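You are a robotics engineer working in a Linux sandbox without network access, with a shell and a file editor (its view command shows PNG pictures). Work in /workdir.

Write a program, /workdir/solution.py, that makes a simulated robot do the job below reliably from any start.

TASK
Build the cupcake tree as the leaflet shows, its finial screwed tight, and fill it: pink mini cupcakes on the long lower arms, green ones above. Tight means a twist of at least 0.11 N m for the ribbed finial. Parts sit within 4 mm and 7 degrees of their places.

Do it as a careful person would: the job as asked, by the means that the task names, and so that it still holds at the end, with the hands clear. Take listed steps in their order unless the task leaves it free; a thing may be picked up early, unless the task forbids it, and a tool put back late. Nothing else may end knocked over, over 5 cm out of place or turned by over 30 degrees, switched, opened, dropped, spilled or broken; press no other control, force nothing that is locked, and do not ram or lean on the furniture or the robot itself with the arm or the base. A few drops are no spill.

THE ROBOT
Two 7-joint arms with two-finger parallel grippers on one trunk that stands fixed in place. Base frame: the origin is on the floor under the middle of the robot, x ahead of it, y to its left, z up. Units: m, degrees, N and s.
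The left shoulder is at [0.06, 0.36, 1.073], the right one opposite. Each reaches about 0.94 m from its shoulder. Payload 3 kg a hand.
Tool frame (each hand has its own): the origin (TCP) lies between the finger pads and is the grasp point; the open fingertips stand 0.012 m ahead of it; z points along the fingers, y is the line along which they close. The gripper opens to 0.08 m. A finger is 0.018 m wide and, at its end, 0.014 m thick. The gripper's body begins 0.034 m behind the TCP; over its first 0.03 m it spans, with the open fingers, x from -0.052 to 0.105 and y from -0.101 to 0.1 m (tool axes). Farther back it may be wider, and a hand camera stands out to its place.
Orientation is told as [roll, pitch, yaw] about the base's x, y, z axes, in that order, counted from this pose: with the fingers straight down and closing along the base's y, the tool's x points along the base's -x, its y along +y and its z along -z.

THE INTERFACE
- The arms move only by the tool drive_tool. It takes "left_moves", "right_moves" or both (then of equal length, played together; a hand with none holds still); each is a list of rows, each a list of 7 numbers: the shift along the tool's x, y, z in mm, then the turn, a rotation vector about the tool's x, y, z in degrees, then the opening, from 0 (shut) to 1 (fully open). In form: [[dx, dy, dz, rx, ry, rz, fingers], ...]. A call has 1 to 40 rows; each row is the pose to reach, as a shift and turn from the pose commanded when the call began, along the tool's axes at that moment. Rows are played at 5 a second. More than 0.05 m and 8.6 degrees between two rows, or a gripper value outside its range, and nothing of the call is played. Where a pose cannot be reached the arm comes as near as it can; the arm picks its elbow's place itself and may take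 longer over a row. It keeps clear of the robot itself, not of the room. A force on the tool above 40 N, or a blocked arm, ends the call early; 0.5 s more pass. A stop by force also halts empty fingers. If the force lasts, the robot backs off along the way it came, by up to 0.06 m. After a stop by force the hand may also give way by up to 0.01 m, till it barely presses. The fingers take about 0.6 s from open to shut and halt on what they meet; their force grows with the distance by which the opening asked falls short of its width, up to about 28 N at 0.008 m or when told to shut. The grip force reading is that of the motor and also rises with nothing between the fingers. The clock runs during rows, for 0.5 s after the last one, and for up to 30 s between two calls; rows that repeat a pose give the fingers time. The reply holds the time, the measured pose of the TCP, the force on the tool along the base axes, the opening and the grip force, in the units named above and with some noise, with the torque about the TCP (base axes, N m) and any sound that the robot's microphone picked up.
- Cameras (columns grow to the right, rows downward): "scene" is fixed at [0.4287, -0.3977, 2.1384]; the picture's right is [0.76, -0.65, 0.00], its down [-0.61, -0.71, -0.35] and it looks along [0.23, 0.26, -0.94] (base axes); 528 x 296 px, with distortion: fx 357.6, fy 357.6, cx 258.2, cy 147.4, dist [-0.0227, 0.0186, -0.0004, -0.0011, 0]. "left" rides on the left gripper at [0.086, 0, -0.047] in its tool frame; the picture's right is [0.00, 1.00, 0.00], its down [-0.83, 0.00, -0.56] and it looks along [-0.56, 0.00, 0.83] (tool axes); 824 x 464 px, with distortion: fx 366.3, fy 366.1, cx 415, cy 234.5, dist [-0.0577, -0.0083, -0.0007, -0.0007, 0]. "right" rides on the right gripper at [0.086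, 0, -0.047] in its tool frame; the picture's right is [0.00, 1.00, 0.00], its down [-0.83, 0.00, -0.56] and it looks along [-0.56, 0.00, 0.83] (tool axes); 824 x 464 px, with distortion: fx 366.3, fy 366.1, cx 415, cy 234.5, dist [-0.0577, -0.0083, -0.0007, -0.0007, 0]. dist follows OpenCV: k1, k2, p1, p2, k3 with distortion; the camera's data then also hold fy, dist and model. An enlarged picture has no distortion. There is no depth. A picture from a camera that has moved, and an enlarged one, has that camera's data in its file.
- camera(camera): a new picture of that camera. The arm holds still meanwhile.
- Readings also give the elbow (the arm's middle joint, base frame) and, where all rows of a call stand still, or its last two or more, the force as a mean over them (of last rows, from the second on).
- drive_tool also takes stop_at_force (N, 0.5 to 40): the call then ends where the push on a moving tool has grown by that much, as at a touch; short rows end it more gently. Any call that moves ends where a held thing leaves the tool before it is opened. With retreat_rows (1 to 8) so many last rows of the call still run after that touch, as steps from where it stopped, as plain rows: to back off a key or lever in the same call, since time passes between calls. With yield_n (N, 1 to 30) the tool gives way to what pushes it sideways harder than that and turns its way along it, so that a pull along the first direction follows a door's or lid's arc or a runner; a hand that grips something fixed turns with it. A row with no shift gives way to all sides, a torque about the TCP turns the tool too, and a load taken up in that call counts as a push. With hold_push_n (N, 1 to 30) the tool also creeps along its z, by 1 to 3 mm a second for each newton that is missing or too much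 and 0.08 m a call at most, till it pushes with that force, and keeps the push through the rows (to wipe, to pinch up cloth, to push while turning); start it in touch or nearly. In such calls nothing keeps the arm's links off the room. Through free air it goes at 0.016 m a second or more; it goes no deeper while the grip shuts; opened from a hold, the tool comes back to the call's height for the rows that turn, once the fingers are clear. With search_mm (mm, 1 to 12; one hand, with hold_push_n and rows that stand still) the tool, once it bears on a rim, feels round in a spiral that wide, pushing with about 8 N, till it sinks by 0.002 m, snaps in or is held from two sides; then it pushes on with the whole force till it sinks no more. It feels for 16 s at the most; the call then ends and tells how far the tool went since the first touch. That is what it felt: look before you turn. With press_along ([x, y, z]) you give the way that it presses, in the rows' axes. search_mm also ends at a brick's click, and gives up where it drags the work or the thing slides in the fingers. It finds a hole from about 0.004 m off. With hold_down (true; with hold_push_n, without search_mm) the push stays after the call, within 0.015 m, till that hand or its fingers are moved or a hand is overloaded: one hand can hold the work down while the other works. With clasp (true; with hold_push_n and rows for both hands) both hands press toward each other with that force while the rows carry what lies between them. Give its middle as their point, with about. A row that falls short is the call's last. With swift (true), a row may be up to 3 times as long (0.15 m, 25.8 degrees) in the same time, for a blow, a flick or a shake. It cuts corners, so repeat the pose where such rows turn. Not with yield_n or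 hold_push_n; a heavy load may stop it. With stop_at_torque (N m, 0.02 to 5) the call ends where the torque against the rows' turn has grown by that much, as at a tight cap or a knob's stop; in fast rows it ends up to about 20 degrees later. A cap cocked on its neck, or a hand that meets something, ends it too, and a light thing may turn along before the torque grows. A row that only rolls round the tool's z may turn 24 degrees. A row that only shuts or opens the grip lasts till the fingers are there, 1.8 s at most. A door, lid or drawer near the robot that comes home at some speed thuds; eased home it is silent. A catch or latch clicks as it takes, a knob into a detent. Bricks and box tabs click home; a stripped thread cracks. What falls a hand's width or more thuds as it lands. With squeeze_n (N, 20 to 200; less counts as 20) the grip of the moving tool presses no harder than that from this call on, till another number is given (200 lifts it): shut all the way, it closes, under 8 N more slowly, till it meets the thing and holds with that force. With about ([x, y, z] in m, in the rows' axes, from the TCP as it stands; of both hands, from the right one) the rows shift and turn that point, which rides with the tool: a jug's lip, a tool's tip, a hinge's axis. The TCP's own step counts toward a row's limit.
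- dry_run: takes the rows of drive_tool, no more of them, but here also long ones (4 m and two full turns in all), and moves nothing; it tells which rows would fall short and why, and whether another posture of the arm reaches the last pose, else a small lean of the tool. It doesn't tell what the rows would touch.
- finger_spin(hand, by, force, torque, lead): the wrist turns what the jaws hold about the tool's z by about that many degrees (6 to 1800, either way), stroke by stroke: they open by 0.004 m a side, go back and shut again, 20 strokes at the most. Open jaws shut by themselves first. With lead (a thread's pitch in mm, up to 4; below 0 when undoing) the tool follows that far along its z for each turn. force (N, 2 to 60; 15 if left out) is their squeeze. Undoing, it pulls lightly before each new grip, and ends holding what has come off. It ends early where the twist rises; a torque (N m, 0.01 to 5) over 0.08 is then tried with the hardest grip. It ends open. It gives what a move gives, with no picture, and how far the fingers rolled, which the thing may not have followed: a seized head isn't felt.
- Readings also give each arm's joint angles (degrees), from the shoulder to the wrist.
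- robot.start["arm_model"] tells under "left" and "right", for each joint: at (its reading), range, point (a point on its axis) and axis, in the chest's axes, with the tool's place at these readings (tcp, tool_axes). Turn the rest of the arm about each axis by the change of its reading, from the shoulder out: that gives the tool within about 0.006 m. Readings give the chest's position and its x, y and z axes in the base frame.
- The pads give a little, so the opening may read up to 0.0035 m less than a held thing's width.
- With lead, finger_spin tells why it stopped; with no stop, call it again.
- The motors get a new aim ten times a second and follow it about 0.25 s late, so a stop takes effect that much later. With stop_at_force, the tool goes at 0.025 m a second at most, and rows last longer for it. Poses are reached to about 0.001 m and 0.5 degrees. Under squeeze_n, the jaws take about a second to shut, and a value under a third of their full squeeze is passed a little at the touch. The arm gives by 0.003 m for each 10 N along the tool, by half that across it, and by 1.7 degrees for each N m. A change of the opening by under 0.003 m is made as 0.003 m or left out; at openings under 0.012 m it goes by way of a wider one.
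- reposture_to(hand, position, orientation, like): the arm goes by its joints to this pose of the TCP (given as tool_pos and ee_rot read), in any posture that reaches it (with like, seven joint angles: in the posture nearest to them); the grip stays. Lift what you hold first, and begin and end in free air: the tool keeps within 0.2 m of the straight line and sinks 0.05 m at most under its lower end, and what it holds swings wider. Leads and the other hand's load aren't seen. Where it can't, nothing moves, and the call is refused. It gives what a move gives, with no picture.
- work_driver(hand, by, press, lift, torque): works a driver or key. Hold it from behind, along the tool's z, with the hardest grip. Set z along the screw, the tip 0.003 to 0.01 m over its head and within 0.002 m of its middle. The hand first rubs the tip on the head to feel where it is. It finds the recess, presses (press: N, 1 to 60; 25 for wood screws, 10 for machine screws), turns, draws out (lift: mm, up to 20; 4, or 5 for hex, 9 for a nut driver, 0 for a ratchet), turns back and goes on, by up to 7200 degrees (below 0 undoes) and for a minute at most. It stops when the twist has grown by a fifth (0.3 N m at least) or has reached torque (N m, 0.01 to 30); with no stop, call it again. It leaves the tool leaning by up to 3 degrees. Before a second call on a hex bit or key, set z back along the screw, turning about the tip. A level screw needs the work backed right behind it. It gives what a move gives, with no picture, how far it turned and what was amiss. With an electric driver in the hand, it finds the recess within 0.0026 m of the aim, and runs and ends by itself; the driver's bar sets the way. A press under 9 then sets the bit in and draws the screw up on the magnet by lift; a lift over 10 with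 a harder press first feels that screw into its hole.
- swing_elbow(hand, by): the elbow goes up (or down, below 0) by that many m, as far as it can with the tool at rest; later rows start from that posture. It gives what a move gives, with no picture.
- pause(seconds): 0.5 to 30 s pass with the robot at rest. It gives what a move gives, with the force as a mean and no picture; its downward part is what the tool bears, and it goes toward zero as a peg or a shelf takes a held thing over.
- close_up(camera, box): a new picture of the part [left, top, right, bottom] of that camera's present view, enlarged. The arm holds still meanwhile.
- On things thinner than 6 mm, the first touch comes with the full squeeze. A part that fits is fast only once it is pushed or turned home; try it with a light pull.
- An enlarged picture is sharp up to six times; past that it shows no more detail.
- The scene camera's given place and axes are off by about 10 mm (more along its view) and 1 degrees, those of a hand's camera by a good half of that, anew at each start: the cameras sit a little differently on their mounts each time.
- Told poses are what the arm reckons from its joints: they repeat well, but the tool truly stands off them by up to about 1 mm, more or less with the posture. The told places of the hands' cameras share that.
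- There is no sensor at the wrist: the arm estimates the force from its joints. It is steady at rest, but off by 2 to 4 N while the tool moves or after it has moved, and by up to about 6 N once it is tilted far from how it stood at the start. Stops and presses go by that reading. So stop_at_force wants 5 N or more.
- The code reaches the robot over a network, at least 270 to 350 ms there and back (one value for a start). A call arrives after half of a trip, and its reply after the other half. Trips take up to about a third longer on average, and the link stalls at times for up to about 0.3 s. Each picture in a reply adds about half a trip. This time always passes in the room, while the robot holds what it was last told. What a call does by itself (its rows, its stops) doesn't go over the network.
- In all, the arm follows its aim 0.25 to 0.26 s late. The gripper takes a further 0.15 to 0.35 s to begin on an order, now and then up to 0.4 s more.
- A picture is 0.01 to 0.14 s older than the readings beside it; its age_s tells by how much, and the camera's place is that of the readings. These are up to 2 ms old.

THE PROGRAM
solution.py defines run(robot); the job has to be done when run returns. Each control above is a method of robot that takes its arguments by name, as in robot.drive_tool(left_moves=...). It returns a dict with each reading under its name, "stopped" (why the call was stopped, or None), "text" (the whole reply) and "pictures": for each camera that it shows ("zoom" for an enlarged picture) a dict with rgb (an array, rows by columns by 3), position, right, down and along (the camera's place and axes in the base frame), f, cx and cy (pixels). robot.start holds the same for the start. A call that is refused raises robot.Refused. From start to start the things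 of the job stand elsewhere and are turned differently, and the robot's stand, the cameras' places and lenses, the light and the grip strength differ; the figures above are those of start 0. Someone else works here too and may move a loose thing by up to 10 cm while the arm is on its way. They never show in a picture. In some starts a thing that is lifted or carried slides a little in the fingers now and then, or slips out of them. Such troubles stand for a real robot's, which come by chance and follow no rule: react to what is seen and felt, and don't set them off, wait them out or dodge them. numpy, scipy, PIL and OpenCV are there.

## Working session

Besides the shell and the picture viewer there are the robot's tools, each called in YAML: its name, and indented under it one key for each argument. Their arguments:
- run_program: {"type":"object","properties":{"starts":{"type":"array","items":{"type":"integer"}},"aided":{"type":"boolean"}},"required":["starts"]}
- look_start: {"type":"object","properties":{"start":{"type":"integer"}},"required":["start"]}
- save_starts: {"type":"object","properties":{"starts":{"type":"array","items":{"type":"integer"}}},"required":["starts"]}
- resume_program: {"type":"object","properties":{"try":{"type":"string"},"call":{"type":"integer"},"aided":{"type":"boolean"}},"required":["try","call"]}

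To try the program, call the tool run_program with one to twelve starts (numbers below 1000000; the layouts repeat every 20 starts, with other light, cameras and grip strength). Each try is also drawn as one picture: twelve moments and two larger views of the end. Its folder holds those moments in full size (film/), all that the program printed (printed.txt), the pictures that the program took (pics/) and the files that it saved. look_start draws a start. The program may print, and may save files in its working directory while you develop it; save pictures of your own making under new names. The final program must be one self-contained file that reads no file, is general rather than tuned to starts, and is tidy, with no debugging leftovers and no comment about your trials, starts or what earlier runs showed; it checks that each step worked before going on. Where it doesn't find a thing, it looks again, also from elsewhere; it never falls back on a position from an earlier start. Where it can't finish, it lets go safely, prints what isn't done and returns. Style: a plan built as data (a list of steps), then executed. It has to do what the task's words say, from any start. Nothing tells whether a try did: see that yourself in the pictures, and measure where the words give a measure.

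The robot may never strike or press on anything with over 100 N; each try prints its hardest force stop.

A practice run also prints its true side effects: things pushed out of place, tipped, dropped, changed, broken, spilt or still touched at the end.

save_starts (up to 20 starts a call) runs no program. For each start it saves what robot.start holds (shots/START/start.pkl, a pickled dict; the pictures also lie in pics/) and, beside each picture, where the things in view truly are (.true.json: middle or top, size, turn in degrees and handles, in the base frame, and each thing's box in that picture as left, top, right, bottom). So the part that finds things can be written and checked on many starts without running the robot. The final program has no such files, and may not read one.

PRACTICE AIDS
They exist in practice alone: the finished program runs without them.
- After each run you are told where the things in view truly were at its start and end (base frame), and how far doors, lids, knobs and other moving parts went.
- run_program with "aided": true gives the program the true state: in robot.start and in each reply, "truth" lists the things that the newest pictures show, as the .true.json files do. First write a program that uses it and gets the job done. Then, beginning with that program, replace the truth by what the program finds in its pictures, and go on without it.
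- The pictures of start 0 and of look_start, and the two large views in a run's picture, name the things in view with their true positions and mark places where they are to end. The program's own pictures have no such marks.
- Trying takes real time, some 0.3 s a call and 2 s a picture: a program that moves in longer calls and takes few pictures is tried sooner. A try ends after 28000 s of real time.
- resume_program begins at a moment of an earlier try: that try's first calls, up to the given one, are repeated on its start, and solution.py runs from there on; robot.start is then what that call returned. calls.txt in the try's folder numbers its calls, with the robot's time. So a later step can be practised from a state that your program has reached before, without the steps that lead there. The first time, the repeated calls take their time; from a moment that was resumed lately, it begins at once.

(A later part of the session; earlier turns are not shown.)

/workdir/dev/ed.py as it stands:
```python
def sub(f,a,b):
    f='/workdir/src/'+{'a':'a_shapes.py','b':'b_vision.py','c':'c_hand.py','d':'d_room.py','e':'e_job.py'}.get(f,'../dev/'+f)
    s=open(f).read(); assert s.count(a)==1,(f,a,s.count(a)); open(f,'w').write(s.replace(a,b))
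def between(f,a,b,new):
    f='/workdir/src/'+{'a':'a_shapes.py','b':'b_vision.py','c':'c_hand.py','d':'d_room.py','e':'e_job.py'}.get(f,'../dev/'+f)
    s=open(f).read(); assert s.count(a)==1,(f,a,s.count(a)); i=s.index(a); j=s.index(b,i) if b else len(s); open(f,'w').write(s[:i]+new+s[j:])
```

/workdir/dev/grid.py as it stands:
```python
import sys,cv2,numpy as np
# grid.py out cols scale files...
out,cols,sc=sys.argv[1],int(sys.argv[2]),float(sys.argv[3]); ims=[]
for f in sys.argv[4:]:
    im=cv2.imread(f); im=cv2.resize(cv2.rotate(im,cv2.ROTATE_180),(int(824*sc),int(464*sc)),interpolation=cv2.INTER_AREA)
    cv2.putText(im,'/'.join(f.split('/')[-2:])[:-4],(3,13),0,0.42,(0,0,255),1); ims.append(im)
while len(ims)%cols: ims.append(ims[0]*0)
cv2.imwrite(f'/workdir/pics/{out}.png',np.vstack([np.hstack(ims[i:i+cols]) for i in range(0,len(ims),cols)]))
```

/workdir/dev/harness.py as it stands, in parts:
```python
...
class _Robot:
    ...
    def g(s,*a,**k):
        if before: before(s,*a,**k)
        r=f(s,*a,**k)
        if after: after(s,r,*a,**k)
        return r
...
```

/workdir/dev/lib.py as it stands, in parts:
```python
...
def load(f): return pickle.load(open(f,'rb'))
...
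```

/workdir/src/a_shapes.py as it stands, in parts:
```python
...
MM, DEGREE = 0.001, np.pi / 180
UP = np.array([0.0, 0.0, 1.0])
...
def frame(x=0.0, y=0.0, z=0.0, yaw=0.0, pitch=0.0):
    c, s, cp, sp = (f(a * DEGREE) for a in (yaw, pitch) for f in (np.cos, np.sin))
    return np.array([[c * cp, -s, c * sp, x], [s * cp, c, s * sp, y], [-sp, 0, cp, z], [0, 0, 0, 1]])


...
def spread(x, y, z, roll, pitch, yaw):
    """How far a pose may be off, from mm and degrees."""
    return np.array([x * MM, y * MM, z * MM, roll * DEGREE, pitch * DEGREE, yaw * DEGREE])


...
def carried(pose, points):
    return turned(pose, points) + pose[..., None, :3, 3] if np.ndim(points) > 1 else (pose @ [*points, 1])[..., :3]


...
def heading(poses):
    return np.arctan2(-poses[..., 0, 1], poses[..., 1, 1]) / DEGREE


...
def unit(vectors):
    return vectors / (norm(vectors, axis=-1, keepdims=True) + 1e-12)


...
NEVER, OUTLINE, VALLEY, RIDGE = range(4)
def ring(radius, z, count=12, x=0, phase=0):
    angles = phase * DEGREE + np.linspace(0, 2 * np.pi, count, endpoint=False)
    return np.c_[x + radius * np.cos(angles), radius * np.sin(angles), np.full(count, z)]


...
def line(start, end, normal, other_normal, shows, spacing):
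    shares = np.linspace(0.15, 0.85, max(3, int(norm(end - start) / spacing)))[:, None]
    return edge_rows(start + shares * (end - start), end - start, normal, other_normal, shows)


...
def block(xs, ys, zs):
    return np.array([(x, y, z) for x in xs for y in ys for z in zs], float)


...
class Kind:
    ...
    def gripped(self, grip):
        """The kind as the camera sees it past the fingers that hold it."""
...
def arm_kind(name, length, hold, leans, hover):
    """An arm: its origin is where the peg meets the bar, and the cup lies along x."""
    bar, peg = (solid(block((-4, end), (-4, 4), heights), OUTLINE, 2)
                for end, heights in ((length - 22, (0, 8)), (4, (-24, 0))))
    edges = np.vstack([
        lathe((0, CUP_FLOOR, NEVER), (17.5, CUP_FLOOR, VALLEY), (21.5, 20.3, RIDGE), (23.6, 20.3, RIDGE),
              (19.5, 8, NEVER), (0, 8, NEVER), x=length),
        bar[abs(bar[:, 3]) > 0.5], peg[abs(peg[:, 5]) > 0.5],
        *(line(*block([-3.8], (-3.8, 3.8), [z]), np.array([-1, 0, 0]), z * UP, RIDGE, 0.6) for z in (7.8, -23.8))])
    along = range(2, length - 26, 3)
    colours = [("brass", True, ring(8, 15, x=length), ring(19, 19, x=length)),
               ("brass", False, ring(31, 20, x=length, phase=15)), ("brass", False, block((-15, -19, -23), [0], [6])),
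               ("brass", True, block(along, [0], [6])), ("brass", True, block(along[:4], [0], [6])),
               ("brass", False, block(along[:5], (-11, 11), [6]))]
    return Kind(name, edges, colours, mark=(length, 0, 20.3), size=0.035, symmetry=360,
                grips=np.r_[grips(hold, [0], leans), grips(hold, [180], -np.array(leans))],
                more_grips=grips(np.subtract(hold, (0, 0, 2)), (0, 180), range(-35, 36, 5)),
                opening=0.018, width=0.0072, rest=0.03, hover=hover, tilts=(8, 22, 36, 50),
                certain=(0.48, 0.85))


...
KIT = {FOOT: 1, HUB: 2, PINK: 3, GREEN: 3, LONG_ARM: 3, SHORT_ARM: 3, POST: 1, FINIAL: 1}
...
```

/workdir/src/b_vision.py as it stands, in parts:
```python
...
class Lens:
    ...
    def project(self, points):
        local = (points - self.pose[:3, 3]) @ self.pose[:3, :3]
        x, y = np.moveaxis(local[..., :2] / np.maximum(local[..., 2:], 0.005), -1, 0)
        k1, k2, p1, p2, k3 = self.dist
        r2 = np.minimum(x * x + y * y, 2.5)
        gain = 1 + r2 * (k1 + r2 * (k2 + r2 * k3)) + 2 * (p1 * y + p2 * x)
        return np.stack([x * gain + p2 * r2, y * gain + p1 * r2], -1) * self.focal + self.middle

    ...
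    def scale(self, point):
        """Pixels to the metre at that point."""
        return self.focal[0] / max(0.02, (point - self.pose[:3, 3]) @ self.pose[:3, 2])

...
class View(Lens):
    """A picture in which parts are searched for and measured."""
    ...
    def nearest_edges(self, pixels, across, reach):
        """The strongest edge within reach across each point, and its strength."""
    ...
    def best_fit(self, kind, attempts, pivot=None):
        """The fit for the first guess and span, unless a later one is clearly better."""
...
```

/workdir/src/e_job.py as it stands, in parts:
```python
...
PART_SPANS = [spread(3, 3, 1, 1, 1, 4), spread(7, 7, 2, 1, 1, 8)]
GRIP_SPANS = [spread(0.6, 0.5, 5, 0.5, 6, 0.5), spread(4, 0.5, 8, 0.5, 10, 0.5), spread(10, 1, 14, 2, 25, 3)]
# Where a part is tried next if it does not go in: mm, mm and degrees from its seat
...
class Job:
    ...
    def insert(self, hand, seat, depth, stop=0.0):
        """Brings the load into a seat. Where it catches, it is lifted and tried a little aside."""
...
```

```bash
cd /workdir/runs; n=$(grep -n "== short arms" 024_start5/log.txt | head -1 | cut -d: -f1); tail -n +$n 024_start5/log.txt | cut -c1-250 | head -60
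```

```text
== short arms call 199 t 390
  #202 hub e0.98 c1.00 moved [ 0.1  0.3 -0.1  0.  -0.  -0. ] err [ 0.02  0.19 -0.15] yaw -0.4 (true tilt 0) 
  pick right short arm [654.14  52.8  781.37] yaw -1 lean -10
  #205 short arm e0.88 c1.00 moved [ 0.9 -0.4 -0.9  0.1  0.1  0.5] err [ 0.05 -0.04  0.8 ] yaw -0.1 (true tilt 0) 
  #207 feel 8 N False off [ 1.01 -0.43  0.82] F [-0.3  1.1  1.1] J7 57 model 34
  #210 short arm held e0.73 c0.90 moved [-0.  -0.4  0.  -0.   0.   0.1] err [-0.36  0.78 -0.25] yaw 0.0 (true tilt 0) 
  #210 short arm held e0.66 c0.90 moved [-0.7 -0.3  0.7 -0.1 -0.5  0.1] err [-0.97  0.83  0.51] yaw 0.0 (true tilt 0) 
  #210 short arm held e0.93 c1.00 moved [ 3.9 -0.2 -4.1 -0.1  3.6  0.8] err [ 3.07  1.14 -4.88] yaw 0.7 (true tilt 0) 
  holds w 0.0070 f 24.3 J [ 13.  46.  28.  87. -35.  47.  55.]
  #212 short arm held e0.69 c1.00 moved [ 0.2 -0.   0.7  0.1  6.4 -0. ] err [ 1.4   1.34 -4.46] yaw 0.6 (true tilt 1) 
  #212 short arm held e0.69 c1.00 moved [ 1.8  0.  -0.5 -0.1  6.   0. ] err [ 3.29  1.83 -5.05] yaw 0.6 (true tilt 1) 
  #212 short arm held e0.79 c1.00 moved [  8.9   0.1 -12.   -0.3  24.4  -0.1] err [  4.76   2.22 -20.71] yaw 0.5 (true tilt 1) 
  #215 drive_tool F [1.4, 1.0, 1.1] w 0.007 stopped in row 1 (right hand): the force on the tool changed by as much as was asked; the commanded pose now l
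  #215 feel 6 N True off [ 0.21  0.83 29.43] F [1.4 1.  1.1] J7 45 model 10
  #216 drive_tool F [1.8, 0.5, 1.9] w 0.007 stopped in row 1 (right hand): the force on the tool changed by as much as was asked; the commanded pose now l
  #216 feel 9 N True off [ 0.74 -0.63 28.41] F [1.8 0.5 1.9] J7 46 model 10
  #218 truth new: [('short cup arm', [0.793, -0.039, 1.004], 14.0, 19)]
  #218 short arm held e0.28 c0.47 moved [0.  0.1 2.1 0.1 9.3 0.4] err [  6.72   2.91 -18.59] yaw 1.1 (true tilt 19) BAD
  #218 short arm held e0.56 c0.52 moved [ -0.9   0.2 -13.3   0.1  -0.9   0.1] err [ 19.67   6.31 -24.63] yaw 0.8 (true tilt 19) 
  #218 short arm held e0.76 c0.52 moved [ -1.1  -0.7 -13.2   0.6  -1.    0.7] err [ 19.63   5.85 -24.66] yaw 1.5 (true tilt 19) 
  #221 drive_tool F [0.9, 1.2, 2.0] w 0.007 stopped in row 2 (right hand): the force on the tool changed by as much as was asked; the commanded pose now l
  #221 feel 6 N True off [ 0.25  0.41 18.38] F [0.9 1.2 2. ] J7 46 model 11
  #222 drive_tool F [1.7, 1.5, 2.5] w 0.007 stopped in row 1 (right hand): the force on the tool changed by as much as was asked; the commanded pose now l
  #222 feel 9 N True off [ 0.23 -0.48 17.96] F [1.7 1.5 2.5] J7 45 model 11
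  #224 truth new: [('short cup arm', [0.786, -0.04, 1.015], 13.0, 19)]
  #224 short arm held e0.61 c0.52 moved [-0.1  0.8  0.2  0.6  0.   0.3] err [ 18.88   6.63 -25.41] yaw 2.3 (true tilt 19) 
  #224 short arm held e0.58 c0.52 moved [-2.6  0.8  2.1  0.5  0.   0.2] err [ 15.88   5.84 -25.41] yaw 2.1 (true tilt 19) 
  #224 short arm held e0.71 c0.43 moved [-0.9  0.6  0.8  0.8  0.   0.6] err [ 17.89   6.5  -25.41] yaw 2.6 (true tilt 19) BAD
  #226 drive_tool F [1.7, 1.4, 1.2] w 0.007 stopped in row 2 (right hand): the force on the tool changed by as much as was asked; the commanded pose now l
  #226 feel 6 N True off [ 0.12  0.13 18.58] F [1.7 1.4 1.2] J7 41 model 9
  #227 drive_tool F [1.3, 1.3, 2.3] w 0.007 stopped in row 1 (right hand): the force on the tool changed by as much as was asked; the commanded pose now l
  #227 feel 9 N True off [ 0.48  0.38 17.85] F [1.3 1.3 2.3] J7 41 model 9
  #229 short arm held e0.65 c0.43 moved [-0.1 -0.1  0.1  0.1  0.   0.2] err [ 18.17   7.52 -24.98] yaw 2.2 (true tilt 18) BAD
  #229 short arm held e0.66 c0.43 moved [-1.3 -0.1  1.   0.1  0.   0.1] err [ 16.76   7.03 -24.97] yaw 2.1 (true tilt 18) BAD
  #229 short arm held e0.67 c0.43 moved [-8.1 -0.6  6.2  0.3  0.   0.3] err [  8.58   4.48 -24.93] yaw 2.4 (true tilt 18) BAD
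Setback: the short arm does not sit in the right hand as it should
  #230 drive_tool F [0.8, -0.1, 1.8] w 0.007 stopped in row 3 (right hand): the force on the tool changed by as much as was asked; the commanded pose now l
  #230 feel 6 N True off [103.48 -86.51 184.95] F [ 0.8 -0.1  1.8] J7 47 model 12
  #231 ['heard: thud']
  #234 truth new: [('short cup arm', [0.984, 0.001, 0.763], -88.0, 180)]
  survey floor 0.7507 17 [('pin', 654, -273, 751, -20), ('pin', 654, -422, 751, -55), ('pin', 655, -350, 750, -35), ('gre', 729, -348, 751, 5), ('gre', 732, -274, 750, -51), ('gre', 729, -423, 751, 84), ('sho', 654, 268, 780, 0), ('sho', 654, 161, 78
== short arms call 247 t 469
Setback: no hand has room to place a short arm
  survey floor 0.7507 17 [('pin', 654, -273, 751, -20), ('pin', 654, -422, 751, -55), ('pin', 655, -350, 750, -35), ('gre', 729, -348, 751, 5), ('gre', 732, -274, 750, -51), ('gre', 729, -423, 751, 84), ('sho', 654, 268, 780, 0), ('sho', 654, 161, 78
== short arms call 259 t 488
Setback: no hand has room to place a short arm
  survey floor 0.7507 17 [('pin', 654, -273, 751, -20), ('pin', 654, -422, 751, -55), ('pin', 655, -350, 750, -35), ('gre', 729, -348, 751, 5), ('gre', 732, -274, 750, -51), ('gre', 729, -423, 751, 84), ('sho', 654, 268, 780, 0), ('sho', 654, 161, 78
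== short arms call 267 t 501
Setback: no hand has room to place a short arm
  survey floor 0.7507 17 [('pin', 654, -273, 751, -20), ('pin', 654, -422, 751, -55), ('pin', 655, -350, 750, -35), ('gre', 729, -348, 751, 5), ('gre', 732, -274, 750, -51), ('gre', 729, -423, 751, 84), ('sho', 654, 268, 780, 0), ('sho', 654, 161, 78
== short arms call 279 t 519
Setback: no hand has room to place a short arm
Not done: short arms, finial, pink cupcakes, green cupcakes
```

```bash
cd /workdir/runs; grep -n "Setback\|truth new" 024_start17/log.txt | cut -c1-220; n=$(grep -n "== pink" 024_start17/log.txt | head -1 | cut -d: -f1); tail -n +$n 024_start17/log.txt | cut -c1-200 | head -100
```

```text
39:  #54 truth new: [('cupcake tree foot', [0.751, -0.05, 0.77], -45.0, 0)]
102:Setback: the left hand did not get where it should: stopped in row 5 (left hand): the held thing left the tool; the commanded pose is now the measured one
103:  #155 truth new: [('long cup arm', [0.693, 0.216, 0.776], 0.0, 6)]
114:  #169 truth new: [('long cup arm', [0.693, 0.216, 0.831], 0.0, 6)]
152:Setback: the right hand did not get where it should: stopped in row 5 (right hand): the held thing left the tool; the commanded pose is now the measured one
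153:  #230 truth new: [('short cup arm', [0.674, 0.16, 0.777], 0.0, 11)]
171:  #260 truth new: [('ribbed finial', [0.8, -0.31, 0.768], -90.0, 0)]
182:  #273 truth new: [('short cup arm', [0.674, 0.16, 0.857], 0.0, 11)]
246:Setback: the left hand did not get hold of the pink cupcake
253:Setback: a long arm is not where it should be
260:Setback: a long arm is not where it should be
267:Setback: a long arm is not where it should be
274:Setback: a long arm is not where it should be
== pink cupcakes call 300 t 761
  #303 long arm e0.79 c1.00 moved [-1.3 -3.7  1.2 -0.4 -0.4 -1.6] err [-0.37  0.36  0.1 ] yaw 1.0 (true tilt 1) 
  #303 long arm e0.80 c1.00 moved [-1.2 -3.8  1.2 -0.4 -0.4 -2. ] err [-0.17  0.46  0.16] yaw 0.5 (true tilt 1) 
  pick right pink cupcake [ 653.75 -272.29  748.63] yaw 131 lean 8
  #306 pink cupcake e0.73 c1.00 moved [ 0.1  0.8  1.1 -0.1 -0.3 -0.3] err [-0.52  0.13  0.06] yaw 0.5 (true tilt 0) 
  #306 pink cupcake e0.73 c1.00 moved [ 0.2  0.9  1.4 -0.  -0.2 -0.6] err [-0.43  0.02  0.37] yaw 0.2 (true tilt 0) 
  #306 pink cupcake e0.71 c1.00 moved [ 0.1  0.9  1.2  0.  -0.1 -0.1] err [-0.51  0.13  0.15] yaw 0.7 (true tilt 0) 
  #310 feel 6 N False off [-0.24 -0.02  0.33] F [-0.7 -1.7  1.5] J7 -96 model -122
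  #312 drive_tool F [-1.2, 0.4, 0.5] w 0.043 stopped in row 1 (right hand): the held thing left the tool; the commanded pose is now the measured one
  #315 pink cupcake held e0.86 c0.74 moved [-0.1  0.1 -0.4 -0.  -0.1  0. ] err [ 0.2  -0.25 -1.02] yaw 0.5 (true tilt 0) 
  holds w 0.0428 f 0.8 J [  -7.   30.   16.  118.  -28.   32. -100.]
  #317 pink cupcake held e0.90 c0.74 moved [-0.2  0.1 -0.6 -0.1 -2.1 -0.1] err [ 0.39 -0.24 -1.49] yaw 0.9 (true tilt 2) 
  #319 feel 6 N False off [-0.01  0.21  1.96] F [-0.2  0.4  0.2] J7 -111 model -122
  #322 pink cupcake e0.81 c1.00 moved [-0.1  0.6  0.7 -0.2  0.1 -0. ] err [-0.1   1.14  0.23] yaw 1.0 (true tilt 1) 
== pink cupcakes call 321 t 795
  #325 long arm e0.94 c1.00 moved [ 0.2 -4.9 -0.4  0.4  0.2 -2.7] err [-0.53  0.44 -0.12] yaw -0.8 (true tilt 1) 
  pick right pink cupcake [ 652.85 -421.24  750.33] yaw -4 lean 0
  #328 pink cupcake e0.73 c1.00 moved [-1.3  0.  -0.2 -0.1 -0.3  1.3] err [-0.93  0.41  0.45] yaw 2.2 (true tilt 0) 
  #328 pink cupcake e0.77 c1.00 moved [-0.7  0.1  0.4 -0.1 -0.2 -1. ] err [-1.46  0.46  1.05] yaw -0.0 (true tilt 0) 
  #328 pink cupcake e0.77 c1.00 moved [-1.3  0.  -0.2 -0.  -0.1 -0.3] err [-0.91  0.43  0.44] yaw 0.6 (true tilt 0) 
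  #330 feel 6 N False off [0.17 0.29 0.04] F [-1.5  0.2  0.9] J7 -5 model -3
  #335 pink cupcake held e0.87 c0.76 moved [ 0.3  0.2 -1.4 -0.  -3.1 -0. ] err [ 0.05  0.84 -1.51] yaw 2.2 (true tilt 0) 
  holds w 0.0412 f 1.3 J [ -4.  29.  -2. 117.   2.  34.  -5.]
  #337 pink cupcake held e0.92 c0.76 moved [ 0.2  0.  -0.2 -0.   0.1  0. ] err [-0.66  0.77 -2.02] yaw 2.1 (true tilt 1) 
  #340 feel 6 N False off [ 0.06 -0.08 -0.05] F [-0.6  0.5  0.9] J7 6 model 3
  #343 pink cupcake e0.73 c1.00 moved [ 1.   0.   0.9  0.2 -0.1  0. ] err [-1.21  0.69 -0.76] yaw 2.2 (true tilt 1) 
  #343 pink cupcake e0.75 c1.00 moved [ 1.   0.   1.1  0.2 -0.1  0.1] err [-1.3   0.65 -0.59] yaw 2.3 (true tilt 1) 
  #343 pink cupcake e0.74 c1.00 moved [ 1.   0.   0.9  0.  -0.   0. ] err [-1.21  0.68 -0.74] yaw 2.2 (true tilt 1) 
== pink cupcakes call 342 t 831
  #346 long arm e0.91 c1.00 moved [-0.4 -2.8 -0.1 -0.6  0.4 -2. ] err [ 0.66 -0.1   0.3 ] yaw 0.5 (true tilt 1) 
  pick left pink cupcake [641.19 -76.08 885.95] yaw 3 lean 0
  #349 pink cupcake e0.75 c1.00 moved [-1.   0.5  0.4  0.   0.3  0.8] err [-0.3   0.12 -0.33] yaw -1.9 (true tilt 1) 
  #349 pink cupcake e0.75 c1.00 moved [-1.   0.5  0.4  0.1  0.4  3. ] err [-0.3   0.11 -0.3 ] yaw 0.2 (true tilt 1) 
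  #352 feel 6 N False off [-0.23  0.3  -0.22] F [-0.4  0.1  1.1] J7 18 model 41
  #354 drive_tool F [-0.6, 0.1, 0.9] w 0.0352 stopped in row 1 (left hand): the held thing left the tool; the commanded pose is now the measured one
Setback: the left hand did not get hold of the pink cupcake
  survey floor 0.7497 17 [('pin', 642, -77, 886, 174), ('pin', 654, -349, 749, -125), ('gre', 727, -422, 751, -180), ('gre', 728, -347, 751, -157), ('gre', 731, -274, 749, 2)]
== pink cupcakes call 359 t 864
  #363 long arm e0.45 c0.23 moved [ 0.3 -0.   0.1 -0.  -0.1  0. ] err [-0.87  0.4  -0.08] yaw 0.3 (true tilt 1) BAD
  #363 long arm e0.45 c0.23 moved [ 0.3 -0.   0.1  0.  -0.   0. ] err [-0.87  0.38 -0.03] yaw 0.3 (true tilt 1) BAD
  #365 long arm e0.58 c0.15 moved [ 0.3 -0.1  0.2 -0.1 -0.3  0.1] err [-1.    0.55 -0.08] yaw 0.3 (true tilt 1) BAD
  #365 long arm e0.58 c0.15 moved [ 0.4 -0.1  0.2 -0.1 -0.3  0.1] err [-1.02  0.53 -0.05] yaw 0.3 (true tilt 1) BAD
Setback: a long arm is not where it should be
  survey floor 0.7497 17 [('pin', 642, -77, 886, 174), ('pin', 654, -349, 749, 170), ('gre', 727, -422, 751, -180), ('gre', 728, -347, 751, -157), ('gre', 731, -274, 749, 2)]
== pink cupcakes call 368 t 882
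  #372 long arm e0.46 c0.23 moved [ 0.1  0.1 -0.2 -0.1 -0.5  0.1] err [-0.75  0.37 -0.63] yaw 0.3 (true tilt 1) BAD
  #372 long arm e0.46 c0.23 moved [ 0.   0.1 -0.3 -0.  -0.5  0.1] err [-0.71  0.37 -0.68] yaw 0.3 (true tilt 1) BAD
  #374 long arm e0.58 c0.23 moved [ 0.3 -0.2  0.1 -0.3 -0.3  0. ] err [-1.03  0.64 -0.23] yaw 0.2 (true tilt 1) BAD
  #374 long arm e0.57 c0.23 moved [ 0.3 -0.2  0.1 -0.3 -0.3  0. ] err [-1.05  0.63 -0.21] yaw 0.2 (true tilt 1) BAD
Setback: a long arm is not where it should be
  survey floor 0.7497 17 [('pin', 642, -77, 886, 174), ('pin', 654, -349, 749, 170), ('gre', 727, -422, 751, -180), ('gre', 728, -347, 751, -157), ('gre', 731, -274, 749, 2)]
== pink cupcakes call 377 t 900
  #381 long arm e0.46 c0.23 moved [-0.   0.1 -0.1  0.1 -0.2  0.1] err [-0.57  0.33 -0.34] yaw 0.3 (true tilt 1) BAD
  #381 long arm e0.46 c0.23 moved [-0.   0.1 -0.1  0.1 -0.2  0.1] err [-0.56  0.34 -0.37] yaw 0.3 (true tilt 1) BAD
  #383 long arm e0.61 c0.15 moved [ 0.2 -0.1  0.1 -0.3 -0.3  0. ] err [-0.9   0.54 -0.19] yaw 0.2 (true tilt 1) BAD
  #383 long arm e0.62 c0.15 moved [ 0.2 -0.   0.1 -0.3 -0.3  0. ] err [-0.91  0.52 -0.17] yaw 0.2 (true tilt 1) BAD
Setback: a long arm is not where it should be
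  survey floor 0.7497 17 [('pin', 642, -77, 886, 174), ('pin', 654, -349, 749, 170), ('gre', 727, -422, 751, -180), ('gre', 728, -347, 751, -157), ('gre', 731, -274, 749, 2)]
== pink cupcakes call 386 t 916
  #390 long arm e0.43 c0.19 moved [ 0.1  0.1  0.1  0.2 -0.   0. ] err [-0.6   0.32 -0.01] yaw 0.2 (true tilt 1) BAD
  #390 long arm e0.42 c0.19 moved [ 0.1  0.1  0.2  0.1 -0.1  0. ] err [-0.64  0.34 -0.01] yaw 0.3 (true tilt 1) BAD
  #392 long arm e0.59 c0.19 moved [ 0.5 -0.   0.2 -0.5 -0.3 -0.1] err [-1.18  0.46 -0.09] yaw 0.1 (true tilt 1) BAD
  #392 long arm e0.59 c0.19 moved [ 0.5  0.   0.3 -0.5 -0.4 -0.1] err [-1.23  0.41 -0.01] yaw 0.1 (true tilt 1) BAD
Setback: a long arm is not where it should be
Not done: pink cupcakes, green cupcakes
```

```bash
cd /workdir; python3 dev/grid.py a 2 0.8 runs/024_start5/210_short.jpg runs/024_start5/210_shortxx.jpg runs/024_start5/212_short.jpg runs/024_start5/212_shortxx.jpg; grep -h "arm held" runs/024_start*/log.txt | awk '{print $1,$2,$5,$6}' | tr '\n' ';' | sed 's/#[0-9]* //g' | cut -c1-3000; sed -n '345,357p' runs/024_start17/calls.txt
```

```text
long e0.87 c1.00;long e0.87 c1.00;long e0.83 c1.00;long e0.84 c1.00;long e0.82 c1.00;long e0.78 c1.00;long e0.78 c1.00;long e0.82 c1.00;short e0.88 c0.81;short e0.85 c0.90;short e0.80 c1.00;short e0.80 c1.00;short e0.80 c1.00;short e0.82 c1.00;short e0.83 c1.00;short e0.81 c1.00;long e0.80 c1.00;long e0.86 c1.00;long e0.80 c1.00;long e0.58 c1.00;long e0.58 c1.00;long e0.85 c1.00;long e0.81 c1.00;long e0.80 c1.00;short e0.86 c0.61;short e0.96 c0.61;short e0.82 c1.00;short e0.74 c1.00;short e0.74 c1.00;short e0.75 c1.00;short e0.87 c1.00;short e0.83 c1.00;long e0.88 c1.00;long e0.86 c1.00;long e0.83 c1.00;long e0.86 c1.00;long e0.84 c1.00;long e0.86 c1.00;short e0.90 c0.90;short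 e0.88 c0.90;short e0.81 c1.00;short e0.82 c1.00;short e0.84 c1.00;short e0.83 c1.00;long e0.88 c1.00;long e0.91 c1.00;long e0.82 c1.00;long e0.84 c1.00;long e0.79 c1.00;long e0.79 c1.00;long e0.81 c1.00;long e0.80 c1.00;long e0.81 c1.00;long e0.95 c1.00;short e0.73 c0.90;short e0.66 c0.90;short e0.93 c1.00;short e0.69 c1.00;short e0.69 c1.00;short e0.79 c1.00;short e0.28 c0.47;short e0.56 c0.52;short e0.76 c0.52;short e0.61 c0.52;short e0.58 c0.52;short e0.71 c0.43;short e0.65 c0.43;short e0.66 c0.43;short e0.67 c0.43;long e0.83 c1.00;long e0.85 c1.00;long e0.83 c1.00;long e0.84 c1.00;long e0.85 c1.00;long e0.83 c1.00;short e0.83 c1.00;short e0.60 c1.00;short e0.63 c1.00;short e0.60 c1.00;short e0.82 c1.00;short e0.80 c1.00;short e0.82 c1.00;short e0.77 c1.00;short e0.77 c1.00;short e0.77 c1.00;long e0.87 c1.00;long e0.87 c1.00;long e0.81 c1.00;long e0.82 c1.00;long e0.84 c1.00;long e0.81 c1.00;short e0.89 c0.90;short e0.97 c0.90;short e0.81 c1.00;short e0.81 c1.00;short e0.84 c1.00;short e0.83 c1.00;
345 839.7 s drive_tool
346 840.1 s close_up
347 845.5 s drive_tool
348 845.9 s camera
349 847.4 s close_up
350 848.9 s drive_tool
351 850.0 s drive_tool
352 852.5 s drive_tool
353 853.9 s drive_tool
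354 855.4 s drive_tool
355 856.8 s drive_tool
356 858.3 s drive_tool
357 860.8 s drive_tool
```

View /workdir/pics/a.png

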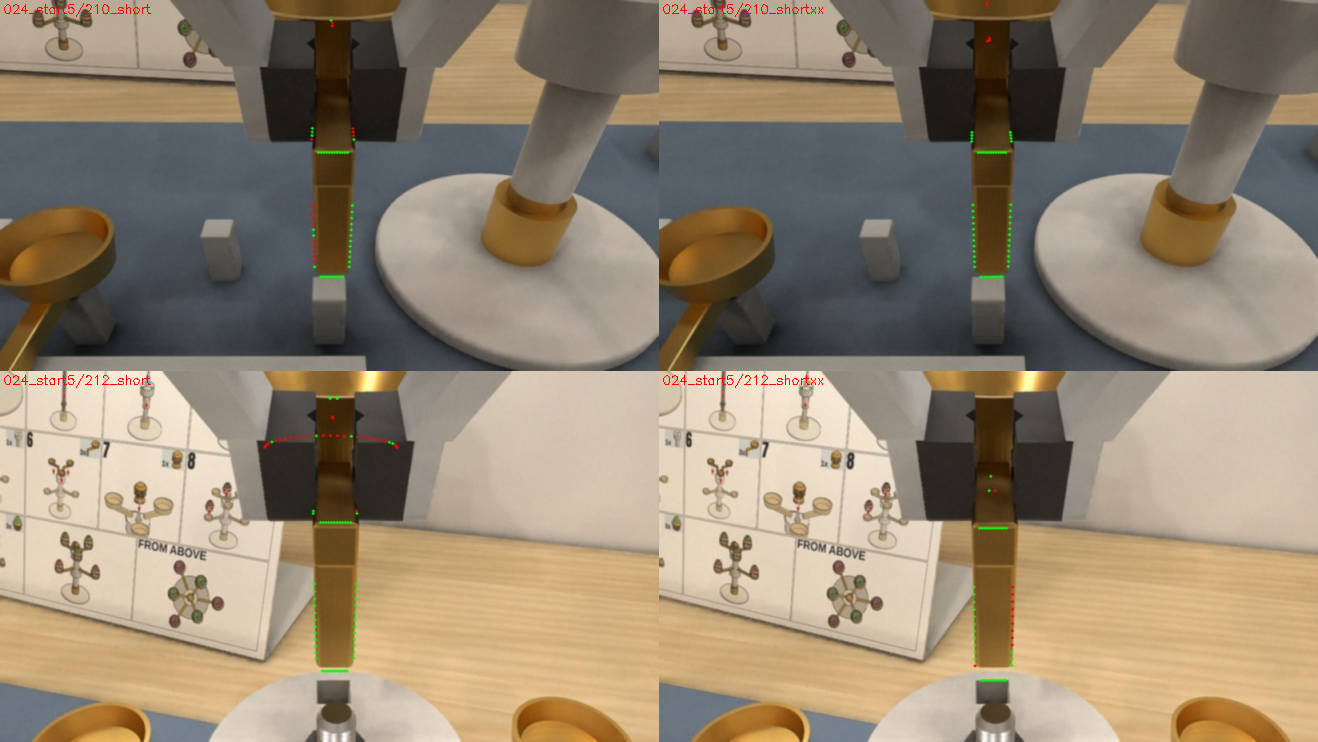

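```bash
cd /workdir/dev; cat > t18.py <<'E'
from lib import *
ims=[]
for f in sys.argv[1:]:
    d=load('../runs/'+f+'.pkl'); v=View(d['pic'],d['fix'],d['white']); P=d['guess']
    im=d['pic']['rgb']; c=v.project(carried(P,np.array([0,0,.002]))).astype(int); S=4
    x0,y0=max(0,c[0]-55),max(0,c[1]-110); crop=cv2.resize(im[y0:y0+290,x0:x0+110],None,fx=S,fy=S,interpolation=cv2.INTER_CUBIC)
    pts=np.vstack([block([-4],(-4,4),(8,0,-24)),block([28],(-4,4),(8,)),ring(19.5,8,36,x=50)])*MM
    for p in v.project(carried(P,pts)): cv2.circle(crop,(int((p[0]-x0+.5)*S),int((p[1]-y0+.5)*S)),2,(255,0,0),-1)
    crop=np.pad(crop,((0,1160-crop.shape[0]),(0,440-crop.shape[1]),(0,0)))
    ims.append(crop[::-1,::-1]); print(f,v.scale(carried(P,np.array([-.004,0,-.012])))*MM,'px/mm')
cv2.imwrite('../pics/a.png',np.hstack(ims)[...,::-1])
E
grep -h "short arm held" ../runs/024_start{18,9,3}/log.txt | head -20 | cut -c1-120; python3 t18.py 024_start5/210_short $(for s in 18 9; do echo 024_start$s/$(grep -m1 "short arm held" ../runs/024_start$s/log.txt | awk '{print substr($1,2)}')_short; done)
```

```text
  #203 short arm held e0.86 c0.61 moved [ 0.1  0.3 -0.7  0.1 -0.9 -0.1] err [1.24 0.7  0.19] yaw -0.2 (true tilt 0) 
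  #205 short arm held e0.96 c0.61 moved [ 0.1  0.1  0.  -0.1  0.4  0.1] err [ 1.01  0.72 -0.25] yaw 0.2 (true tilt 1) 
  #223 short arm held e0.82 c1.00 moved [ 0.4 -0.   0.1 -0.3 -0.2  0. ] err [ 0.38 -0.44  0.77] yaw 0.2 (true tilt 0) 
  #226 short arm held e0.74 c1.00 moved [ 0.  -0.1 -0.  -0.1  0.   0. ] err [-0.53 -0.22  0.98] yaw -0.2 (true tilt 1) 
  #226 short arm held e0.74 c1.00 moved [ 0.  -0.1 -0.  -0.1  0.   0. ] err [-0.53 -0.22  0.98] yaw -0.2 (true tilt 1) 
  #226 short arm held e0.75 c1.00 moved [ 0.  -0.  -0.  -0.1  0.   0.1] err [-0.52 -0.21  0.98] yaw -0.1 (true tilt 1) 
  #247 short arm held e0.87 c1.00 moved [-0.2 -0.3  0.7 -0.  -0.9  0.2] err [-0.03  0.73  1.22] yaw 0.4 (true tilt 1) 
  #250 short arm held e0.83 c1.00 moved [-0.  -0.  -0.   0.1  0.2  0. ] err [0.56 0.63 1.  ] yaw 0.4 (true tilt 1) 
  #186 short arm held e0.89 c0.90 moved [-0.1  0.2 -0.6  0.1 -0.8 -0.1] err [ 1.15  0.59 -0.34] yaw 0.0 (true tilt 0) 
  #188 short arm held e0.97 c0.90 moved [-0.1 -0.   0.7 -0.1  1.6  0.1] err [ 0.4   1.13 -0.61] yaw 0.4 (true tilt 1) 
  #207 short arm held e0.81 c1.00 moved [ 0.  -0.4  0.7 -0.1 -0.5  0.3] err [ 0.62 -1.28  0.18] yaw 0.4 (true tilt 0) 
  #210 short arm held e0.81 c1.00 moved [-0.  -0.1 -0.1 -0.   0.1  0.1] err [-0.21 -2.32  0.09] yaw 0.3 (true tilt 0) 
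  #227 short arm held e0.84 c1.00 moved [ 0.5 -0.3  0.5 -0.2 -0.4  0.2] err [-0.17  0.64 -0.36] yaw 0.3 (true tilt 0) 
  #230 short arm held e0.83 c1.00 moved [ 0.1  0.1 -0.   0.   0.  -0. ] err [ 0.3  -0.13 -0.48] yaw 0.4 (true tilt 0) 
  #190 short arm held e0.90 c0.90 moved [-0.  -0.1 -0.4  0.1 -0.9 -0. ] err [0.99 0.72 0.03] yaw 0.2 (true tilt 1) 
  #192 short arm held e0.88 c0.90 moved [ 0.  -0.2  0.7  0.2  1.8 -0. ] err [0.62 0.33 0.26] yaw 0.6 (true tilt 1) 
  #211 short arm held e0.81 c1.00 moved [ 0.6 -0.3  0.7 -0.3 -0.1  0.2] err [1.38 0.62 0.39] yaw -0.4 (true tilt 1) 
  #214 short arm held e0.82 c1.00 moved [ 0.1  0.   0.  -0.3 -0.1 -0. ] err [0.53 1.04 0.43] yaw -0.5 (true tilt 1) 
  #232 short arm held e0.84 c1.00 moved [ 0.   0.2  0.5 -0.1 -0.2 -0.2] err [0.15 0.2  0.42] yaw -0.1 (true tilt 0) 
  #235 short arm held e0.83 c1.00 moved [ 0.   0.  -0.1 -0.   0.1  0. ] err [-0.29 -0.14  0.22] yaw -0.4 (true tilt 0) 
024_start5/210_short 5.77896392135767 px/mm
024_start18/203_short 5.752667490771677 px/mm
024_start9/186_short 5.75046325113484 px/mm
```

View /workdir/pics/a.png

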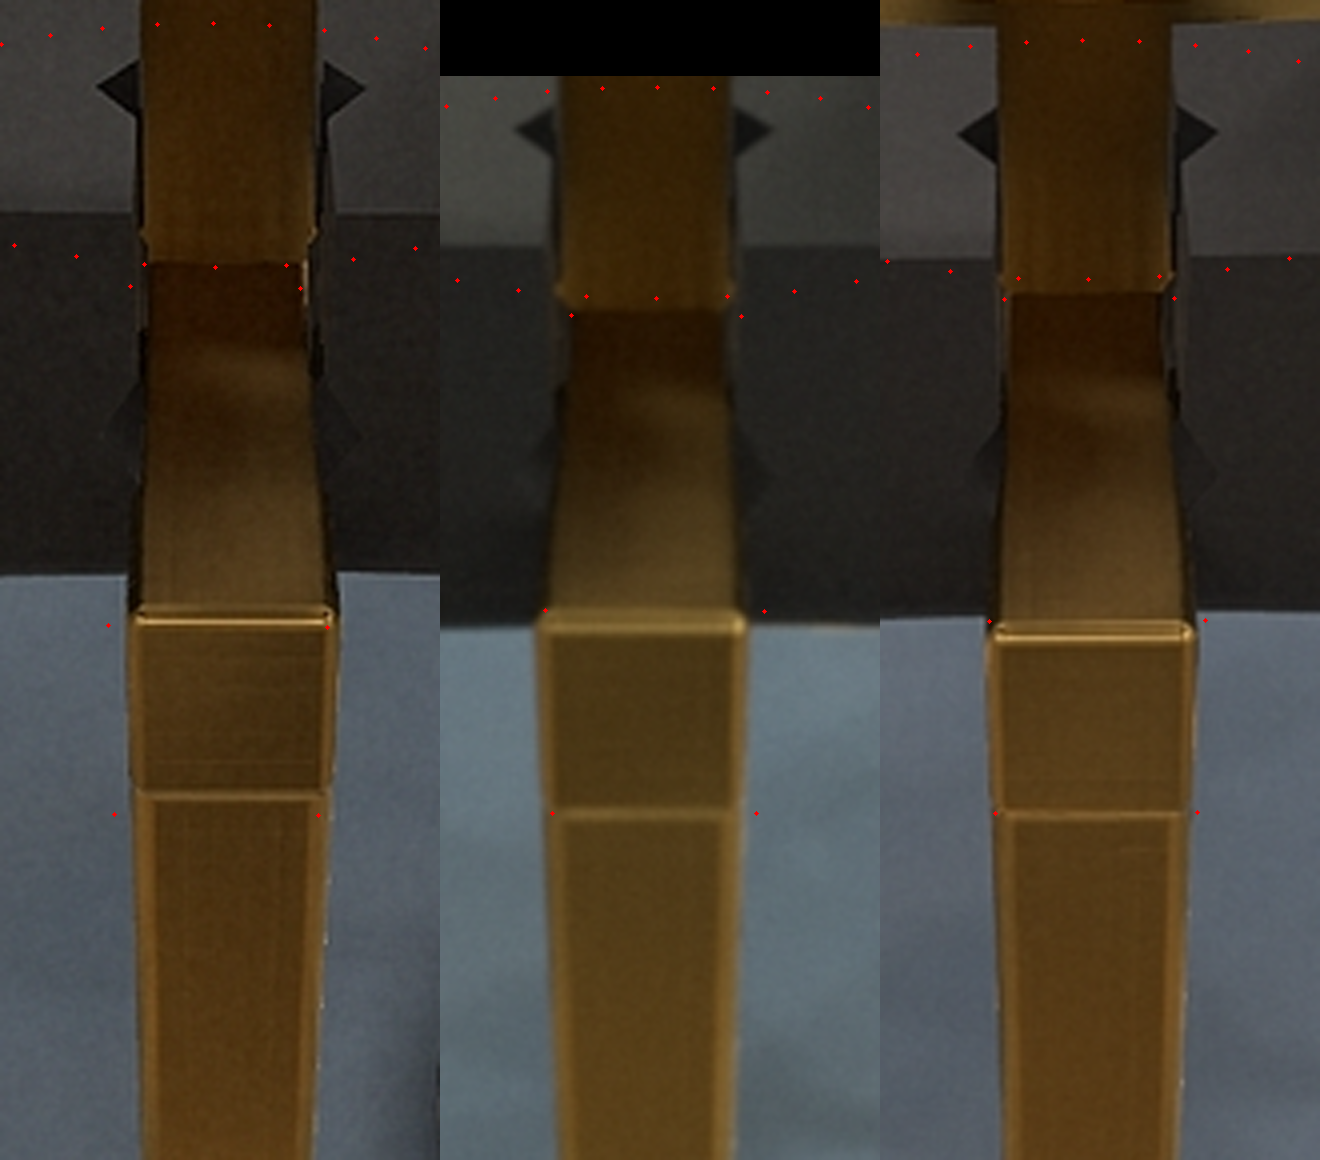

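```bash
cd /workdir/dev; cat > t19.py <<'E'
from lib import *
import re
R=[]
for f in sorted(glob.glob('../runs/02[0-4]_start*/*_short.pkl')+glob.glob('../runs/02[0-4]_start*/*_long.pkl')):
    d=load(f)
    if d['pivot'] is None or d['span'][0]>.001: continue
    G=inv(d['guess'])@d['pivot']
    if abs(heading(G))>20 or '024_start5/2' in f and '210' not in f: continue
    v=View(d['pic'],d['fix'],d['white']); P=d['guess']; L=50 if 'short' in d['kind'] else 90
    def off(a,b,axis,reach):
        p=np.linspace(a,b,9)*MM; px=v.project(carried(P,p)); q=v.project(carried(P,p+np.array(axis)*MM))-px
        t,s=v.nearest_edges(px,unit(q),reach); return np.median(((t-px)*unit(q)).sum(1)/norm(q,axis=1))
    r=[off((L-20.5,-3,8),(L-20.5,3,8),(1,0,0),10),off((-3.8,-3,7.8),(-3.8,3,7.8),(0,0,1),8),off((-4,-3,0),(-4,3,0),(0,0,1),8),off((-3.8,-3,-23.8),(-3.8,3,-23.8),(0,0,1),6),
       8+off((-4,4,-3),(-4,4,-20),(0,1,0),7)+off((-4,-4,-3),(-4,-4,-20),(0,-1,0),7)]
    R.append(r+[L]); print(f[8:],np.array(r))
R=np.array(R)
for L in(50,90): print(L,np.median(R[R[:,5]==L],0),R[R[:,5]==L].std(0))
E
python3 t19.py | tail -40
```

```text
022_start17/176_short.pkl [-1.32 -0.14  0.02 -0.55  7.96]
022_start18/196_short.pkl [ 0.15  0.12  0.14 -0.41  7.89]
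024_start17/207_short.pkl [-1.14 -0.34 -0.16 -0.64  7.82]
024_start17/209_short.pkl [ 1.53  0.03  0.32 -0.05  8.04]
024_start18/203_short.pkl [-0.55 -0.74  0.28 -0.22  7.73]
024_start18/205_short.pkl [ 0.6   0.14  0.38 -0.06  7.94]
024_start3/190_short.pkl [ 0.57 -0.57  0.36 -0.04  7.84]
024_start3/192_short.pkl [ 0.62 -0.01  0.33 -0.04  8.01]
024_start5/210_short.pkl [ 1.62  0.02  0.55 -0.06  7.71]
024_start7/183_short.pkl [-0.79  0.06  0.02 -0.51  7.72]
024_start7/185_short.pkl [ 0.87  0.09  0.41 -0.04  7.97]
024_start9/186_short.pkl [-0.69 -0.31 -0.38 -0.43  7.79]
024_start9/188_short.pkl [ 0.54 -0.01  0.36 -0.04  8.01]
50 [ 0.54 -0.01  0.32 -0.06  7.89 50.  ] [0.93 0.27 0.25 0.23 0.11 0.  ]
90 [nan nan nan nan nan nan] [nan nan nan nan nan nan]
numpy/_core/fromnumeric.py:3860: RuntimeWarning: Mean of empty slice.
  return _methods._mean(a, axis=axis, dtype=dtype,
numpy/_core/_methods.py:136: RuntimeWarning: invalid value encountered in divide
  ret = um.true_divide(
numpy/_core/_methods.py:222: RuntimeWarning: Degrees of freedom <= 0 for slice
  ret = _var(a, axis=axis, dtype=dtype, out=out, ddof=ddof,
numpy/_core/_methods.py:180: RuntimeWarning: invalid value encountered in divide
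  arrmean = um.true_divide(arrmean, div, out=arrmean,
numpy/_core/_methods.py:211: RuntimeWarning: invalid value encountered in divide
  ret = um.true_divide(
```

```bash
cd /workdir/dev; cat > /tmp/e1.py <<'E'
import sys; sys.path.insert(0,'/workdir/dev')
from ed import *
sub('a','''        *(line(*block([-3.8], (-3.8, 3.8), [z]), np.array([-1, 0, 0]), z * UP, RIDGE, 0.6) for z in (7.8, -23.8))])
''','''        *(line(*block([x], (-3.8, 3.8), [z]), np.array([-1, 0, -0.2]), facing * UP, shows, 0.6)
          for x, z, facing, shows in ((length - 20.3, 8, 1, VALLEY), (-3.8, 7.8, 1, RIDGE), (-4, 0.2, 1, VALLEY),
                                      (-3.8, -23.8, -1, RIDGE)))])
''')
sub('e','GRIP_SPANS = [spread(0.6, 0.5, 5, 0.5, 6, 0.5), spread(4, 0.5, 8, 0.5, 10, 0.5), spread(10, 1, 14, 2, 25, 3)]','GRIP_SPANS = [spread(0.6, 1, 5, 0.5, 6, 0.5), spread(4, 1, 8, 0.5, 10, 0.5), spread(10, 1, 14, 2, 25, 3)]')
E
python3 /tmp/e1.py; cat > t20.py <<'E'
from lib import *
import collections
KINDS={k.name:k for k in KIT}; g=np.random.default_rng(1); R=collections.defaultdict(list)
pat=sys.argv[1]
for f in sorted(glob.glob('../runs/02[0-4]_start*/*_%s.pkl'%pat))[::int(sys.argv[2])]:
    d=load(f)
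    if d['pivot'] is None or d['span'][0]>.001 or ('024_start5/2' in f and '210' not in f) or '022_start' in f and int(f.split('/')[-1][:3])>180 or '020_start18' in f or '023_start17/19' in f: continue
    k=KINDS[d['kind']]; v=View(d['pic'],d['fix'],d['white']); H=d['pivot']; G=inv(d['guess'])@H
    side='peg' if abs(heading(G))<20 and k.tilts else 'cup'
    def run(P):
        fit=v.best_fit(k.gripped(inv(P)@H),[(P,s) for s in GRIP_SPANS],H); return fit
    f0=run(d['guess']); tip=np.array([0,0,-.02 if k.tilts else 0])
    e=carried(inv(H),carried(f0.pose,tip))-carried(inv(H),carried(d['guess'],tip))
    out='%s %s e%.2f d %s |'%(f[8:-4],side,f0.edges,(e*1000).round(1))
    for dz,p in((3,0),(2,5),(8,12),(12,30)):
        s=g.choice((-1,1)); P=H@frame(g.normal(0,.0003),0,s*dz*MM,0,s*p*(1 if k.tilts else .3))@inv(H)@f0.pose
        ft=run(P); er=norm(carried(ft.pose,tip)-carried(f0.pose,tip))*1000
        out+=' %.1f(%.2f)%s'%(er,ft.edges,'' if ft.good else 'B'); R[side,dz].append(er if ft.good else -1)
    print(out)
for k,v in sorted(R.items()): v=np.array(v); print(k,len(v),'bad',(v<0).sum(),'>1.5',(v>1.5).sum(),'>4',(v>4).sum())
E
python3 t20.py short 1 | grep -v " cup e"
```

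```text
022_start17/176_short peg e0.95 d [-0.5  0.4 -0. ] | 0.0(0.81) 0.1(0.88) 1.5(0.78) 18.4(0.54)
024_start17/207_short peg e0.91 d [ 0.4  0.2 -1.1] | 0.1(0.93) 0.1(0.95) 14.0(0.71) 24.9(0.76)
024_start17/209_short peg e0.80 d [-0.9 -0.   1.1] | 0.7(0.99) 2.3(0.60) 3.2(0.68) 23.5(0.86)
024_start18/203_short peg e0.89 d [ 0.6  0.4 -0.9] | 0.1(0.89) 0.1(0.92) 2.0(0.77) 14.4(0.63)
024_start18/205_short peg e0.96 d [-1.1 -0.   1.3] | 0.0(0.98) 0.2(0.96) 0.0(0.98) 3.4(0.65)
024_start3/190_short peg e0.92 d [ 0.5 -0.  -0.6] | 0.0(0.92) 0.1(0.92) 0.1(0.89) 24.3(0.56)
024_start3/192_short peg e0.87 d [-1.  -0.1  1.3] | 0.1(0.74) 0.4(0.78) 0.2(0.78) 28.1(0.49)
024_start5/210_short peg e0.92 d [ 2.4 -0.6 -3.4] | 1.0(0.46)B 2.9(0.80) 13.1(0.36) 24.2(0.78)
024_start7/183_short peg e0.86 d [ 0.5  0.4 -1.2] | 0.0(0.92) 1.6(0.80) 1.5(0.82) 2.2(0.54)
024_start7/185_short peg e0.68 d [-0.2  0.8  0.3] | 1.4(0.72) 1.6(0.65) 1.4(0.69) 39.1(0.71)
024_start9/186_short peg e0.92 d [ 0.3  0.3 -0.8] | 0.1(0.83) 0.2(0.85) 0.1(0.87) 28.5(0.46)
024_start9/188_short peg e0.95 d [-0.1 -0.1  0.1] | 1.4(0.95) 1.7(0.92) 1.6(0.93) 28.8(0.56)
('cup', 2) 22 bad 0 >1.5 0 >4 0
('cup', 3) 22 bad 0 >1.5 0 >4 0
('cup', 8) 22 bad 0 >1.5 0 >4 0
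('cup', 12) 22 bad 6 >1.5 4 >4 3
('peg', 2) 12 bad 0 >1.5 5 >4 0
('peg', 3) 12 bad 1 >1.5 0 >4 0
('peg', 8) 12 bad 0 >1.5 7 >4 2
('peg', 12) 12 bad 0 >1.5 12 >4 10
```

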